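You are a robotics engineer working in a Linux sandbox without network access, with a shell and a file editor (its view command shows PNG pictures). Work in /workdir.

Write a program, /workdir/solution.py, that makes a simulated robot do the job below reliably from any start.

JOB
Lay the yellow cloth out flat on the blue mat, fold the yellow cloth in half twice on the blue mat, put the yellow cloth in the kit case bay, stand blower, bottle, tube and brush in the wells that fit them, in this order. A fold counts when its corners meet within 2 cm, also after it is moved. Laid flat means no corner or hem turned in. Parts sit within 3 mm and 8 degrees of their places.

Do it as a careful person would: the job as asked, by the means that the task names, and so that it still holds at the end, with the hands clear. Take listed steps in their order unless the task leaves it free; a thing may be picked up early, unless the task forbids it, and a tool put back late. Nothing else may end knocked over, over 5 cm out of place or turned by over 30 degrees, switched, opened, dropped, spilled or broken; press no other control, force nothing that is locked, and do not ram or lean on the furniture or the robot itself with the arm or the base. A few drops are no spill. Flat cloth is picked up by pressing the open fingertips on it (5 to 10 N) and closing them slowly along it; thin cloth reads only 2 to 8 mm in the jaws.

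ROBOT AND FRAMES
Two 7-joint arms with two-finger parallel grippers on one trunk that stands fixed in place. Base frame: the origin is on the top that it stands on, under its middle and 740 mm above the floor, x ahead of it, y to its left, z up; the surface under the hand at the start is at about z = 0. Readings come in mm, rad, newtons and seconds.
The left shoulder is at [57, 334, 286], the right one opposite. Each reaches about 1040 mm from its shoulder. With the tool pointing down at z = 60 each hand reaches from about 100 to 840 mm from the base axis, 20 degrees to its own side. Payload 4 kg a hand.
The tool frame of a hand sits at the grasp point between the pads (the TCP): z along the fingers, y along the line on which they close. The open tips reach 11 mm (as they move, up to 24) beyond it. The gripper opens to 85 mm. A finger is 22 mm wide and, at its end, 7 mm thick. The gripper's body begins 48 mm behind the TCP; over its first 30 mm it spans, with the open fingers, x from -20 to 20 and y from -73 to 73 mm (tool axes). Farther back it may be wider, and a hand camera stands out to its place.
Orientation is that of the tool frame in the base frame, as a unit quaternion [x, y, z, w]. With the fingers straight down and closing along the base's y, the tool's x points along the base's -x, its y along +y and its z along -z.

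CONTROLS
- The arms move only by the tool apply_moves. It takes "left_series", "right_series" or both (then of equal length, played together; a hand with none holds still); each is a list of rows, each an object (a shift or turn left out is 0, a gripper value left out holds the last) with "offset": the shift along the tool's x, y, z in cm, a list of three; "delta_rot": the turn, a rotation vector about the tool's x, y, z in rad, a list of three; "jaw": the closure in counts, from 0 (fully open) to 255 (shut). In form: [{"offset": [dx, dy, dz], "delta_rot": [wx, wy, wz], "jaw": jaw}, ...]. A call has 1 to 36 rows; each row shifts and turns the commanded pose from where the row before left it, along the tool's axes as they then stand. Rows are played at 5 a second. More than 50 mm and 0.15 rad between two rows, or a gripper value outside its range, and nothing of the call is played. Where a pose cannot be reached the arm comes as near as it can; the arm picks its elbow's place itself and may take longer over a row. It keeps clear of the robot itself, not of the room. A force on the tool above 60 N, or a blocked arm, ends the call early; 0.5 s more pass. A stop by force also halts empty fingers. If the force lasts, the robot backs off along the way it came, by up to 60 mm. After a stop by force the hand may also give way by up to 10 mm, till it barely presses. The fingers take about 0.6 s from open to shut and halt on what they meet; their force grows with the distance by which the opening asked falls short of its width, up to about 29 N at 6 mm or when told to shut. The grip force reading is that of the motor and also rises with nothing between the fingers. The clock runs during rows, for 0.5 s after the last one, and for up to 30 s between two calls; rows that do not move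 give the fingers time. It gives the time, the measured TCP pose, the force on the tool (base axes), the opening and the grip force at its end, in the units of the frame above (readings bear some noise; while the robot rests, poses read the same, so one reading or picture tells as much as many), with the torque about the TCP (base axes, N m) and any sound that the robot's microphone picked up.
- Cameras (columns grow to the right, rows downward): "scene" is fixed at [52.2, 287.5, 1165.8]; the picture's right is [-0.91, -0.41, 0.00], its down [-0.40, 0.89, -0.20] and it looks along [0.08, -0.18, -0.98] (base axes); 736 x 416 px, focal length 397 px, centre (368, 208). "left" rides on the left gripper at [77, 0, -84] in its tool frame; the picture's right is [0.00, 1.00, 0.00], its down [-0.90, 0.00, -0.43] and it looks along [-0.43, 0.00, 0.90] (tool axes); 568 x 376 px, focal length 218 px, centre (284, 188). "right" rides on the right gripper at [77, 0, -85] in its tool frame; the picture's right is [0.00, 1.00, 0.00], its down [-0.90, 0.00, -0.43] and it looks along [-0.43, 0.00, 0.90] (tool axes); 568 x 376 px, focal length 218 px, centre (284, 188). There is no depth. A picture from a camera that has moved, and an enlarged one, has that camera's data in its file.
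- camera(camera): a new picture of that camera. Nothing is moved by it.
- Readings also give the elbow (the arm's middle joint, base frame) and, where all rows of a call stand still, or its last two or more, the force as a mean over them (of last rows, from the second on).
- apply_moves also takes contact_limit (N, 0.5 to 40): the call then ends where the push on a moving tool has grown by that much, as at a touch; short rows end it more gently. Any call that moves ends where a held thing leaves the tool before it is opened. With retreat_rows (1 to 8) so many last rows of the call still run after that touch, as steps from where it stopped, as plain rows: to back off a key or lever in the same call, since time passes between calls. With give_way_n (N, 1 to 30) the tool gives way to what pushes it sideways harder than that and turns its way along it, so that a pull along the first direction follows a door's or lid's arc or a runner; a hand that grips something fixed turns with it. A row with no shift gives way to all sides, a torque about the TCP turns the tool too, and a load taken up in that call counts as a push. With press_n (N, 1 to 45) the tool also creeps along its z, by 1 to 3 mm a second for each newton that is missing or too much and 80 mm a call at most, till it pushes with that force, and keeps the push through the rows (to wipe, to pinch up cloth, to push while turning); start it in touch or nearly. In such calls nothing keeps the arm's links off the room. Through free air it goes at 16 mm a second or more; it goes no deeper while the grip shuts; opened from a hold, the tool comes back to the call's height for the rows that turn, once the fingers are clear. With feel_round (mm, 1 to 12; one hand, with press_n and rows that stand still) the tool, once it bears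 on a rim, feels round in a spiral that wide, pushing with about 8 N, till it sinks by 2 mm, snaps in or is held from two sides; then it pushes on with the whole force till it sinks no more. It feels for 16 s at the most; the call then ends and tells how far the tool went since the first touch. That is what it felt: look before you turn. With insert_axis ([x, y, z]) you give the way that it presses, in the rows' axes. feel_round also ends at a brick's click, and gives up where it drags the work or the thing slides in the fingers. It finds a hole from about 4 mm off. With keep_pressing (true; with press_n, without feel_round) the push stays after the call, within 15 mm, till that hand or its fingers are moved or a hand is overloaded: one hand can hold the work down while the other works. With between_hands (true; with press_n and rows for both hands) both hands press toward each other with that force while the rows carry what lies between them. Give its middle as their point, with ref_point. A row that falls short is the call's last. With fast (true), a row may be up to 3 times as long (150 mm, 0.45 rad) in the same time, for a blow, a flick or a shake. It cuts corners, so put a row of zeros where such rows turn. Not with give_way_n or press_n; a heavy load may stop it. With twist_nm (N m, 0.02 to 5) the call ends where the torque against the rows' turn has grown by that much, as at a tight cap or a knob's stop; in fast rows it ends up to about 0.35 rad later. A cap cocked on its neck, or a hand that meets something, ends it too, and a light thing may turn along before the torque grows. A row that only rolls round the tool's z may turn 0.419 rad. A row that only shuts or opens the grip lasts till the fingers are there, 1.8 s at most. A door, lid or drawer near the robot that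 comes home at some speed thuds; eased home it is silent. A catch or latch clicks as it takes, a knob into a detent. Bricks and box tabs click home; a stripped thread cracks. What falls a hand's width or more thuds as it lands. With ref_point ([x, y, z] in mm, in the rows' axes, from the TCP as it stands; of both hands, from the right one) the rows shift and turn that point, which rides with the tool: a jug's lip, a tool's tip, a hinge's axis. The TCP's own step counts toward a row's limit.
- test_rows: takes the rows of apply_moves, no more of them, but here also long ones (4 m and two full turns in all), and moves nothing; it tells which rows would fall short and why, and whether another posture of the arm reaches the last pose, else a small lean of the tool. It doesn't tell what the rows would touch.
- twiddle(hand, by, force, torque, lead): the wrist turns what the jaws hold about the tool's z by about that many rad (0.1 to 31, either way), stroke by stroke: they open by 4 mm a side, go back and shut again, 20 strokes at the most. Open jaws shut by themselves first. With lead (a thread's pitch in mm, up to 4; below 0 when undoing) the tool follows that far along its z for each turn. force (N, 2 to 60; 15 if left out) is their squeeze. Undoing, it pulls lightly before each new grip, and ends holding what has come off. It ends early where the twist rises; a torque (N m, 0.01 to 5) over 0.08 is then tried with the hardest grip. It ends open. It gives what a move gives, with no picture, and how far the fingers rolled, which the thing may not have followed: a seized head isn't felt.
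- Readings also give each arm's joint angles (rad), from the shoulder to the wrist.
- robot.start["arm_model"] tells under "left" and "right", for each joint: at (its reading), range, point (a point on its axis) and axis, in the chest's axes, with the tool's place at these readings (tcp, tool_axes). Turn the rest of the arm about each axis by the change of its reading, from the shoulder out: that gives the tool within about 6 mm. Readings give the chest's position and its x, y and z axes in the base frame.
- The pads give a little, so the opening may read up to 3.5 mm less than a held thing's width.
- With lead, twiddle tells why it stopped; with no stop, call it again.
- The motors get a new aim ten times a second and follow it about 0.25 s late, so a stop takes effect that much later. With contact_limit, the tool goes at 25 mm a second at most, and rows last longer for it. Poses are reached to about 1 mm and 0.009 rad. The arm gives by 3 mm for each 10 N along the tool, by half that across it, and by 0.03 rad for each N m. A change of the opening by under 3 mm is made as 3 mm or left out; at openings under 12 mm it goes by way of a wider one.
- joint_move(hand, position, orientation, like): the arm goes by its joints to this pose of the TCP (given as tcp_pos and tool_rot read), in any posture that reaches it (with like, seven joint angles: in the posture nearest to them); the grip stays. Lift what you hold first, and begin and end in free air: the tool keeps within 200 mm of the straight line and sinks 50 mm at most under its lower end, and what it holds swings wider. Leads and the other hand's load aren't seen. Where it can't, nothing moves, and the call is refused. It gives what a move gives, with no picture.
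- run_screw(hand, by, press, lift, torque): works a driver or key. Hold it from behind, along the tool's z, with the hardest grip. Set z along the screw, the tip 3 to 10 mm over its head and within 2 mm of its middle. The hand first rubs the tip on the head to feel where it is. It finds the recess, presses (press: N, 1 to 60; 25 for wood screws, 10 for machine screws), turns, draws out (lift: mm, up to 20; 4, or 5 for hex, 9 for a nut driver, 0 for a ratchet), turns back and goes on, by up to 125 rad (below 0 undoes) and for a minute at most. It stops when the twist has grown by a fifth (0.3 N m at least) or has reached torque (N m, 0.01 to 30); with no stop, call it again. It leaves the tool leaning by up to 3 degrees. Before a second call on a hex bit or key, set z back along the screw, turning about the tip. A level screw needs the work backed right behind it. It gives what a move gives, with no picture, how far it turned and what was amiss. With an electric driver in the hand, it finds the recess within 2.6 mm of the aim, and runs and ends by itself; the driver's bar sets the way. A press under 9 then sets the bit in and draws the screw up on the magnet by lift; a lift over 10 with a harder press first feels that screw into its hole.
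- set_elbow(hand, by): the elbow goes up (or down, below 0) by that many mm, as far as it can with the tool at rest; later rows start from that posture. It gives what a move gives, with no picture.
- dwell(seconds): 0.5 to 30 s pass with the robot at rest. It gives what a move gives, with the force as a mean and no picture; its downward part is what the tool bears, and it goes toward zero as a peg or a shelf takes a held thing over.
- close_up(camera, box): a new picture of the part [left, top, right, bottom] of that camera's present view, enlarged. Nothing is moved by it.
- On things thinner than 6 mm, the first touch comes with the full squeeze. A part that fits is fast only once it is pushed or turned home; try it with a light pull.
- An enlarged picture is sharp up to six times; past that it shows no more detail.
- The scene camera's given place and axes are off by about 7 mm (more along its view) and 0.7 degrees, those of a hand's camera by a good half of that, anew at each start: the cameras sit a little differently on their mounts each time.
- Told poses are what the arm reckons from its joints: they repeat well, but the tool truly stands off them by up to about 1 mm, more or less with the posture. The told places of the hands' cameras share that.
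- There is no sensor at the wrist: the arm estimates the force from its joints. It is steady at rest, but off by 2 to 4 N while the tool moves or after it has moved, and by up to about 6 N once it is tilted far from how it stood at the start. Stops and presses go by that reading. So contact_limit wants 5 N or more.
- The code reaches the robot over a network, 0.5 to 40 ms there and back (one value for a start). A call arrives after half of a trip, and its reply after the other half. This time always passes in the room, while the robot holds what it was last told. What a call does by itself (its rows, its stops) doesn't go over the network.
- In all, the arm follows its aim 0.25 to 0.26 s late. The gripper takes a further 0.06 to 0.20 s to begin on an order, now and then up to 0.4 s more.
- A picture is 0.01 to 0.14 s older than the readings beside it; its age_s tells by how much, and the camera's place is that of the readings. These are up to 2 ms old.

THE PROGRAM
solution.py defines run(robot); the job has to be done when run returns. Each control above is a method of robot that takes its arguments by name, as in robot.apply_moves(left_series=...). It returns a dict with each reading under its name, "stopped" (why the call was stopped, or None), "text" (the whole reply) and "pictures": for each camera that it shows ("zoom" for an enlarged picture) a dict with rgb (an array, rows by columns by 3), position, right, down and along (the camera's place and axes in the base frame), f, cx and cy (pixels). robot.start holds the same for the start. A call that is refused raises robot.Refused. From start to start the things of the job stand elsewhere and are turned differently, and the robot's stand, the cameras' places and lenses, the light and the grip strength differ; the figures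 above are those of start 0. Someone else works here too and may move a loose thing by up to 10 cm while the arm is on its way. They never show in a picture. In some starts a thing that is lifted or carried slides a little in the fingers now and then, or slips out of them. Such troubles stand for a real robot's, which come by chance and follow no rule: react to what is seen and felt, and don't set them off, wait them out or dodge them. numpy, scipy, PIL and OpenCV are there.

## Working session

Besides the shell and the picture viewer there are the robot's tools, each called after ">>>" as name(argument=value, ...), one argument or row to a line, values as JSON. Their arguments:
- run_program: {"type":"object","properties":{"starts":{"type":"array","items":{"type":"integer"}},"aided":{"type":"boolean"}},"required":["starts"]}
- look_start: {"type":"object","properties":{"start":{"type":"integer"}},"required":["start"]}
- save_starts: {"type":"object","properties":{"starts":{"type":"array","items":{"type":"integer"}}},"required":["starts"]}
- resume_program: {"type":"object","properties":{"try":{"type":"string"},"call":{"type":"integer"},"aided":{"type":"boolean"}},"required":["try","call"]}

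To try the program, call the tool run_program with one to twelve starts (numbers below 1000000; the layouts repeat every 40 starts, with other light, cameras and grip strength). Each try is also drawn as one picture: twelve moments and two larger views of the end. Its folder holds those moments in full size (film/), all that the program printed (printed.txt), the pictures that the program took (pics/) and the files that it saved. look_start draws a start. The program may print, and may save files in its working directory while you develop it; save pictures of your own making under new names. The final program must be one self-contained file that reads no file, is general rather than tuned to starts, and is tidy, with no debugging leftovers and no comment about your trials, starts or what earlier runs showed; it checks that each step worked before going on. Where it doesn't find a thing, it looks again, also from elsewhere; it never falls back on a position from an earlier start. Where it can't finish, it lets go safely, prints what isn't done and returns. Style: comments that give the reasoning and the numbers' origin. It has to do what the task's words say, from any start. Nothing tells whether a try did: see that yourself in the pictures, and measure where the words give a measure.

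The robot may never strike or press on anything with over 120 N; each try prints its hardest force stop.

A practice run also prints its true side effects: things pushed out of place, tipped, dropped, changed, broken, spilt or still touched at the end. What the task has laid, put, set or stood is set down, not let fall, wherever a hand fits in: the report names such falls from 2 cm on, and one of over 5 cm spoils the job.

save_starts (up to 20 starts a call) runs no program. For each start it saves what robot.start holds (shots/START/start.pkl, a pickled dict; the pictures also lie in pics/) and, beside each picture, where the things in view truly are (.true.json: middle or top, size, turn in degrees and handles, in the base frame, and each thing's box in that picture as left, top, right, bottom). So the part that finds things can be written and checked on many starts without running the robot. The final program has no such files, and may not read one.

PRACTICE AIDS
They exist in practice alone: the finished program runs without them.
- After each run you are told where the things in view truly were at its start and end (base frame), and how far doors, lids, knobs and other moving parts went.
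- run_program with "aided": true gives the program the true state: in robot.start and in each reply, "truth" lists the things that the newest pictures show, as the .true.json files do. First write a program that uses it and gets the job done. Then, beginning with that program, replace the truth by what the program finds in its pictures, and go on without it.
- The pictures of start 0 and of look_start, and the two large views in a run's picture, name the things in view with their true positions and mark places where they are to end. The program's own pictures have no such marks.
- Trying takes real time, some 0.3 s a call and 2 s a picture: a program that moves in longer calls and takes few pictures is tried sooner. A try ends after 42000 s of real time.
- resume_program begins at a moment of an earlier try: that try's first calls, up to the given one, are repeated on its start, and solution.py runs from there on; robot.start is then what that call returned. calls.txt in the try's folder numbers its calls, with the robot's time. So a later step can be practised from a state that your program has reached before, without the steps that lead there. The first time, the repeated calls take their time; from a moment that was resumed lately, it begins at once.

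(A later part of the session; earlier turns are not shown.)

View /workdir/pics/a.png

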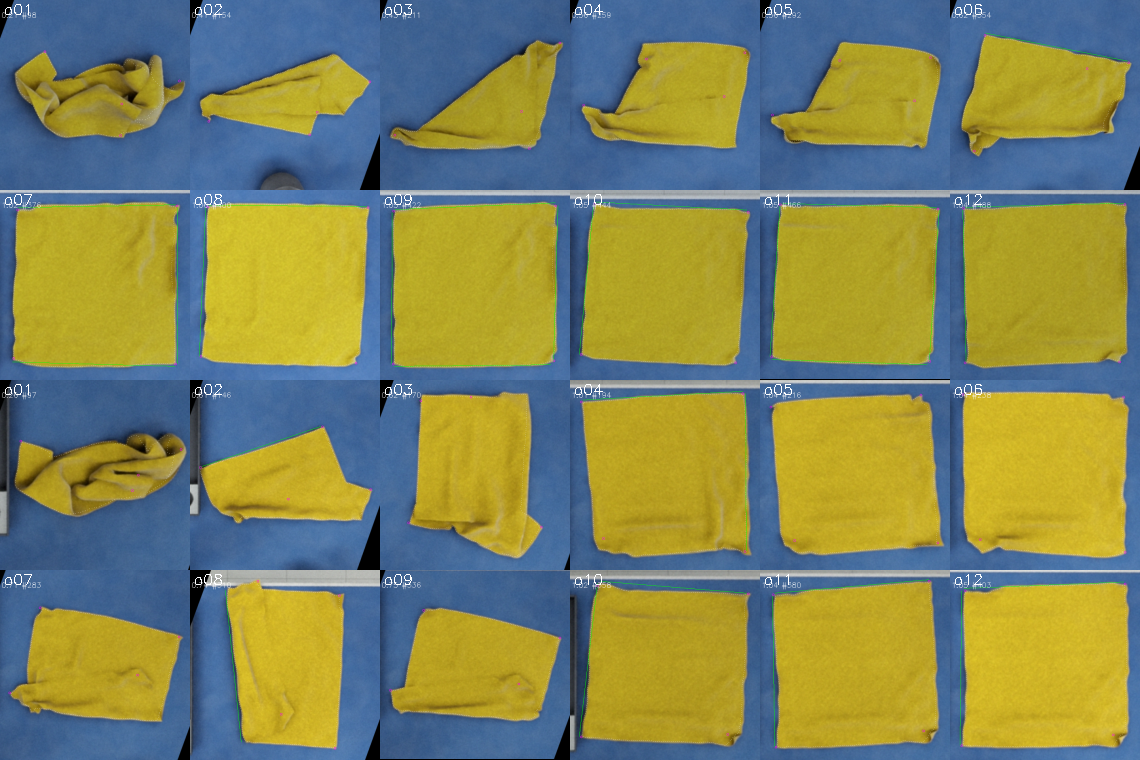

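```bash
cd /workdir; ls; ls dev; wc -l dev/*.py | tail -60; cat mk
```

```text
__pycache__
dev
lg
ll
mk
mont.py
pics
pl
runs
shots
solution.py
start0
summ.py
sv
cloth.py
cloth_old.py
cloth_v2.py
cloth_v3.py
cloth_v4.py
core.py
e1.py
e10.py
e11.py
e12.py
e13.py
e14.py
e15.py
e16.py
e17.py
e18.py
e19.py
e2.py
e20.py
e21.py
e22.py
e23.py
e24.py
e25.py
e26.py
e3.py
e4.py
e5.py
e6.py
e7.py
e8.py
e9.py
ed.py
fake.py
full.py
hang.py
lib0.py
lib1.py
lib2.py
lib3.py
m009.pkl
mounts.pkl
off.py
outline.py
parts.py
probe.py
spy.py
state
survey.py
t1.py
t10.py
t11.py
t12.py
t13.py
t14.py
t15.py
t16.py
t17.py
t18.py
t19.py
t2.py
t20.py
t3.py
t4.py
t5.py
t6.py
t7.py
t8.py
t9.py
vision.py
     8 dev/e11.py
    29 dev/e12.py
    23 dev/e13.py
    61 dev/e14.py
     8 dev/e15.py
     8 dev/e16.py
     8 dev/e17.py
    15 dev/e18.py
    17 dev/e19.py
    27 dev/e2.py
    33 dev/e20.py
    22 dev/e21.py
    25 dev/e22.py
    14 dev/e23.py
     6 dev/e24.py
    20 dev/e25.py
    24 dev/e26.py
    29 dev/e3.py
    40 dev/e4.py
    38 dev/e5.py
    11 dev/e6.py
    20 dev/e7.py
    25 dev/e8.py
    12 dev/e9.py
     8 dev/ed.py
    25 dev/fake.py
    10 dev/full.py
    80 dev/hang.py
    87 dev/lib0.py
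    64 dev/lib1.py
    40 dev/lib2.py
    26 dev/lib3.py
    32 dev/off.py
   199 dev/outline.py
   408 dev/parts.py
    17 dev/probe.py
    90 dev/spy.py
   135 dev/survey.py
    13 dev/t1.py
    20 dev/t10.py
    27 dev/t11.py
    17 dev/t12.py
    25 dev/t13.py
    44 dev/t14.py
    13 dev/t15.py
     4 dev/t16.py
    16 dev/t17.py
    19 dev/t18.py
    10 dev/t19.py
    19 dev/t2.py
     5 dev/t20.py
     9 dev/t3.py
    22 dev/t4.py
    27 dev/t5.py
    17 dev/t6.py
     8 dev/t7.py
    15 dev/t8.py
    14 dev/t9.py
   444 dev/vision.py
  5149 total
#!/bin/bash
cd /workdir/dev; for f in "$@"; do cat $f.py; echo; echo; done > ../solution.py; python3 -m py_compile ../solution.py
```

```bash
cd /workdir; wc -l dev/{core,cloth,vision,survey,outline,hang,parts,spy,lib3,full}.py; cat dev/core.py
```

```text
   322 dev/core.py
   593 dev/cloth.py
   444 dev/vision.py
   135 dev/survey.py
   199 dev/outline.py
    80 dev/hang.py
   408 dev/parts.py
    90 dev/spy.py
    26 dev/lib3.py
    10 dev/full.py
  2307 total
from dataclasses import dataclass, replace
from functools import cached_property
import itertools
import re

import cv2
import numpy as np
from scipy import ndimage
from scipy.optimize import least_squares
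from scipy.spatial.distance import cdist
from scipy.spatial.transform import Rotation

# Lengths are in mm and angles in degrees, in the base frame, unless a name says otherwise.

HANDS = ("left", "right")
SIDE = {"left": 1, "right": -1}
OTHER = {"left": "right", "right": "left"}
UP = np.array([0.0, 0.0, 1.0])
TOOL_DOWN = np.diag([-1.0, 1.0, -1.0])
JAW_MAX, HALF_FINGER = 85.0, 11.0
ROW_S, ROW_RAD, CALL_ROWS = 0.2, 0.14, 36  # apply_moves' row time and limits, the turn with a margin
FULL_SPEED = 240.0                         # mm/s: 48 of the 50 mm allowed in a row

# From arm_model: the wrist lies 310 behind the TCP; with these links and the elbow's
# stop at 145 degrees it can be 243 to 735 from the shoulder. A margin is kept at both ends.
SHOULDER = {hand: np.array([60.0, 330.0 * SIDE[hand], 286.0]) for hand in HANDS}
UPPER_ARM, FOREARM, WRIST_BACK = 421.0, 314.0, 310.0
WRIST_NEAR, WRIST_FAR = 256.0, 712.0
WRIST_BEND, WRIST_ROLL = 110.0, 165.0  # the last two joints stop at 117 and 175


class Trouble(Exception):
    """A step did not work; the message says what was seen or felt."""


def unit(vector):
    return np.asarray(vector, float) / max(np.linalg.norm(vector), 1e-9)


def heading(angle):
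    return np.array([np.cos(np.radians(angle)), np.sin(np.radians(angle))])


def bearing(vector):
    return float(np.degrees(np.arctan2(vector[1], vector[0])))


def wrap(angle):
    return (angle + 180.0) % 360.0 - 180.0


def left_of(vector):
    return np.array([-vector[1], vector[0]])


def at_height(xy, z):
    xy = np.asarray(xy, float)[..., :2]
    return np.concatenate([xy, np.full(xy.shape[:-1] + (1,), float(z))], axis=-1)


def tip_reach(opening):
    """How far the tips stand beyond the TCP: an arc through the stated 11 (open) and 24 (shut)."""
    return 24.4 - 57.0 + np.sqrt(57.0 ** 2 - (opening / 2 - 5.0) ** 2)


# ---------------------------------------------------------------- moving the arms


@dataclass(frozen=True, eq=False)
class Pose:
    """A hand's pose. At yaw 0 it closes along y, with its camera toward the robot; yaw is not
    wrapped, so that a turn never crosses the wrist's stop. lean points where the wrist leans to."""
    pos: np.ndarray
    yaw: float
    lean: np.ndarray = (0.0, 0.0)

    def __post_init__(self):
        object.__setattr__(self, "pos", np.array(self.pos, float))
        object.__setattr__(self, "lean", np.array(self.lean, float))

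    @cached_property
    def axes(self):
        lean = Rotation.from_rotvec([-self.lean[1], self.lean[0], 0.0], degrees=True)
        return (lean * Rotation.from_euler("z", self.yaw, degrees=True)).as_matrix() @ TOOL_DOWN

    @property
    def wrist(self):
        return self.pos - WRIST_BACK * self.axes[:, 2]

    def moved(self, shift):
        return replace(self, pos=self.pos + shift)

    def raised(self, by):
        return self.moved([0.0, 0.0, by])

    def toward(self, other, share):
        return Pose(self.pos + share * (other.pos - self.pos), self.yaw + share * (other.yaw - self.yaw),
                    self.lean + share * (other.lean - self.lean))


def tilted(pos, yaw, tilt):
    """A pose tilted about the closing line, with the camera on the upper side."""
    return Pose(pos, yaw, tilt * heading(yaw))


def middle_yaw(hand, pose):
    """The yaw at which the last joint is at zero: the camera then faces away from the shoulder."""
    return bearing(pose.wrist - SHOULDER[hand]) + 180.0 * SIDE[hand]


def unwound(hand, pose):
    """The same pose, its yaw counted within the wrist's range."""
    middle = middle_yaw(hand, pose)
    return replace(pose, yaw=middle + wrap(pose.yaw - middle))


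def forearm(hand, pose):
    """The direction from the elbow, in its highest place, to the wrist."""
    reach = pose.wrist - SHOULDER[hand]
    span = np.linalg.norm(reach)
    share = np.clip((span ** 2 + FOREARM ** 2 - UPPER_ARM ** 2) / (2 * span * FOREARM), -1, 1)
    return share * reach / span - np.sqrt(1 - share ** 2) * unit(UP - reach * reach[2] / span ** 2)


def plain_posture(hand, pose):
    """The seven joint angles at which the arm takes this pose within one upright plane."""
    azimuth, lower, tool = bearing(pose.wrist - SHOULDER[hand]), forearm(hand, pose), pose.axes[:, 2]
    upper, hinge = unit(pose.wrist - FOREARM * lower - SHOULDER[hand]), at_height(heading(azimuth + 90), 0)

    def angle(first, second, axis):
        return np.degrees(np.arctan2(np.linalg.det([first, second, axis]), first @ second))

    bend, roll = unit(np.cross(lower, tool)), middle_yaw(hand, pose) - pose.yaw
    roll += wrap(angle(bend, -pose.axes[:, 1], tool) - roll)
    return np.array([-SIDE[hand] * azimuth, angle(UP, upper, hinge), 0, angle(upper, lower, hinge),
                     SIDE[hand] * angle(hinge, bend, lower), angle(lower, tool, bend), SIDE[hand] * roll])


def in_reach(hand, pose, roll=WRIST_ROLL):
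    """Whether the arm takes this pose in its plain posture, with all joints well within their ranges."""
    return (WRIST_NEAR < np.linalg.norm(pose.wrist - SHOULDER[hand]) < WRIST_FAR
            and bool(np.all(np.abs(plain_posture(hand, pose)[5:]) < (WRIST_BEND, roll))))


def row_between(old, new):
    return {"offset": (old.axes.T @ (new.pos - old.pos) / 10).tolist(),
            "delta_rot": Rotation.from_matrix(old.axes.T @ new.axes).as_rotvec().tolist()}


def hand_balls(pose, opening):
    """The hand and wrist as balls (middles, radii), measured in the other hand's pictures."""
    finger = [(x, side * (opening / 2 + 3.5), tip_reach(opening) - back, 5.5)
              for x in (-6, 6) for back in (5.5, 15, 25, 35) for side in (-1, 1)]
    links = [(0, side * y, z, radius) for side in (-1, 1)
             for y, z, radius in ((opening / 2 + 14, -20, 17), (opening / 4 + 30, -45, 21), (46, -68, 23))]
    body = [(0, 0, -70, 32), (0, 0, -110, 42), (82, 0, -98, 22), (50, 0, -100, 24), (-34, 0, -98, 27),
            (52, 25, -148, 33), (52, -25, -148, 33)] + [(0, 0, z, 52) for z in range(-160, -320, -50)]
    balls = np.array(finger + links + body, float)
    return pose.pos + balls[:, :3] @ pose.axes.T, balls[:, 3]


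def gap_between(first, second):
    """The least gap between two sets of balls."""
    return float(np.min(cdist(first[0], second[0]) - first[1][:, None] - second[1]))


def hands_gap(poses, opening):
    """The gap between the hands. The robot itself holds their points 178 behind the TCP about 140 apart."""
    wrists = [poses[hand].pos - 178 * poses[hand].axes[:, 2] for hand in HANDS]
    return min(np.linalg.norm(wrists[0] - wrists[1]) - 140,
               gap_between(*(hand_balls(poses[hand], opening) for hand in HANDS)))


def arms_gap(poses):
    """The gap between the forearms, which the robot keeps about 140 apart."""
    left, right = (poses[hand].wrist - np.linspace(0, FOREARM, 9)[:, None] * forearm(hand, poses[hand]) for hand in HANDS)
    return cdist(left, right).min() - 140


def along_way(first, last, pitch=40.0):
    """Both hands' poses along a straight stretch, about pitch mm (or half as many degrees) apart."""
    length = max(max(np.linalg.norm(last[hand].pos - first[hand].pos), 2 * abs(last[hand].yaw - first[hand].yaw))
                 for hand in last)
    return [{**first, **{hand: first[hand].toward(last[hand], share) for hand in last}}
            for share in np.linspace(0, 1, int(length / pitch) + 2)[1:]]


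@dataclass
class Step:
    """One straight stretch for one or both hands; the jaws go evenly to their new opening."""
    poses: dict = None
    jaws: dict = None
    speed: float = FULL_SPEED
    rows: int = 1


class Arms:
    """Turns absolute poses into apply_moves' relative rows and keeps the newest readings."""

    def __init__(self, robot):
        self.robot = robot
        self.readings = dict(robot.start)
        self.aim, self.jaw = {}, {}
        for hand in HANDS:
            self.aim[hand] = self.first_pose(hand)
            self.jaw[hand] = self.width(hand)

    def first_pose(self, hand):
        pose = self.measured(hand, 0.0)
        last_joint = np.degrees(self.readings[hand + "_joint angles"][6])
        return self.measured(hand, middle_yaw(hand, pose) - SIDE[hand] * last_joint)

    def measured(self, hand, near_yaw):
        axes = Rotation.from_quat(self.readings[hand + "_tool_rot"]).as_matrix()
        back = -axes[:, 2]
        lean = unit(back[:2]) * np.degrees(np.arctan2(np.linalg.norm(back[:2]), back[2]))
        upright = Rotation.from_rotvec([lean[1], -lean[0], 0.0], degrees=True).as_matrix() @ axes
        yaw = near_yaw + wrap(bearing(-upright[:, 0]) - near_yaw)
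        return Pose(self.readings[hand + "_tcp_pos"], yaw, lean)

    def pose(self, hand):
        return self.measured(hand, self.aim[hand].yaw)

    def width(self, hand):
        return self.readings[hand + "_width"]

    def force(self, hand):
        return np.array(self.readings[hand + "_ft_force"], float)

    def winding(self, hand):
        """How far the first and third joints have wound away from the plain posture."""
        off = np.degrees(self.readings[hand + "_joint angles"]) - plain_posture(hand, self.pose(hand))
        return np.abs(off[[0, 2]]).max()

    def unwind(self, hand):
        """Brings the arm back to its plain posture, if it can. The hand ends where it began."""
        pose = self.pose(hand)
        log('unwind', hand, round(self.winding(hand)))
        try:
            self.readings.update(self.robot.joint_move(
                hand=hand, position=pose.pos.tolist(), orientation=Rotation.from_matrix(pose.axes).as_quat().tolist(),
                like=np.radians(plain_posture(hand, pose)).tolist()))
        except self.robot.Refused as refusal:
            print("The arm keeps its posture:", refusal)
        self.aim[hand] = self.pose(hand)

    def rows_for(self, steps, hands):
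        """The rows of these steps, each with the aims and openings that it leads to."""
        aim, jaw, rows = dict(self.aim), dict(self.jaw), []
        for step in steps:
            first, first_jaw = dict(aim), dict(jaw)
            goal, count = {**aim, **(step.poses or {})}, step.rows
            for hand in hands:
                shift = np.linalg.norm(goal[hand].pos - aim[hand].pos)
                marks = [aim[hand].toward(goal[hand], share).axes for share in np.linspace(0, 1, 5)]
                turn = 4 * max(Rotation.from_matrix(a.T @ b).magnitude() for a, b in zip(marks, marks[1:]))
                count = max(count, int(np.ceil(shift / (step.speed * ROW_S))), int(np.ceil(turn / ROW_RAD)))
            for share in np.arange(1, count + 1) / count:
                row = {}
                for hand in hands:
                    new = first[hand].toward(goal[hand], share)
                    row[hand], aim[hand] = row_between(aim[hand], new), new
                    if hand in (step.jaws or {}):
                        jaw[hand] = first_jaw[hand] + share * (step.jaws[hand] - first_jaw[hand])
                        row[hand]["jaw"] = int(np.clip(round(255 * (1 - jaw[hand] / JAW_MAX)), 0, 255))
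                rows.append((row, dict(aim), dict(jaw)))
        return rows

    def move(self, *steps, **options):
        """Plays the steps. Returns why they ended early, or None."""
        hands = [hand for hand in HANDS if any(hand in {**(s.poses or {}), **(s.jaws or {})} for s in steps)]
        rows = self.rows_for(steps, hands)
        for first in range(0, len(rows), CALL_ROWS):
            part = rows[first:first + CALL_ROWS]
            series = {hand + "_series": [row[hand] for row, *_ in part] for hand in hands}
            reply = self.robot.apply_moves(**series, **options)
            self.readings.update(reply)
            short = next((line for line in reply["text"].splitlines() if "out of reach" in line), None)
            cause = reply["stopped"] or short
            last = re.search(r"row (\d+)", reply["text"]) if cause else None
            _, self.aim, self.jaw = part[min(int(last.group(1)), len(part)) - 1 if last else -1]
            # Rows add to the robot's own aim, which it resets at a stop or at a joint's end. The readings
            # show that aim, except while the tool presses on something or the hands are held apart.
            apart = hands_gap(self.aim, max(self.jaw.values())) > 8
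            for hand in hands:
                seen, aim = self.pose(hand), self.aim[hand]
                astray = (np.linalg.norm(seen.lean - aim.lean) > 1.5
                          or np.linalg.norm(seen.pos - aim.pos) > 1.5 and seen.pos[2] > 75)
                if DEBUG and not cause and (np.linalg.norm(seen.pos - aim.pos) > 4 or np.linalg.norm(seen.lean - aim.lean) > 1): log('OFF', hand, apart, R0(seen.pos - aim.pos, 1), R0(seen.lean - aim.lean, 1))
                if cause or "press_n" in options or astray and apart:
                    self.aim[hand] = seen
            if cause:
                return cause
        return None

    def go(self, *steps, **options):
        """Plays steps that have to run to their end."""
        cause = self.move(*steps, **options)
        if cause:
            raise Trouble(f"a move ended early: {cause}")

    def settle(self, *steps):
        """Plays steps that end in free air and rests there, so that pictures and readings agree."""
        self.go(*steps, Step(rows=2))
        for hand in steps[-1].poses:
            self.aim[hand] = replace(self.aim[hand], pos=self.pose(hand).pos)

    def can_follow(self, way):
        """Asks the robot whether the hands can go through these poses from where they are."""
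        aim, series = dict(self.aim), {hand: [] for hand in HANDS if any(hand in poses for poses in way)}
        for poses in way:
            first, goal = dict(aim), {**aim, **poses}
            count = int(max(abs(goal[hand].yaw - aim[hand].yaw) for hand in series) // 60) + 1
            for share, hand in itertools.product(np.arange(1, count + 1) / count, series):
                new = first[hand].toward(goal[hand], share)
                series[hand].append(row_between(aim[hand], new))
                aim[hand] = new
        try:
            text = self.robot.test_rows(**{hand + "_series": rows for hand, rows in series.items()})["text"]
        except self.robot.Refused:
            return False
        return "every row is in reach" in text and "fall short" not in text
```

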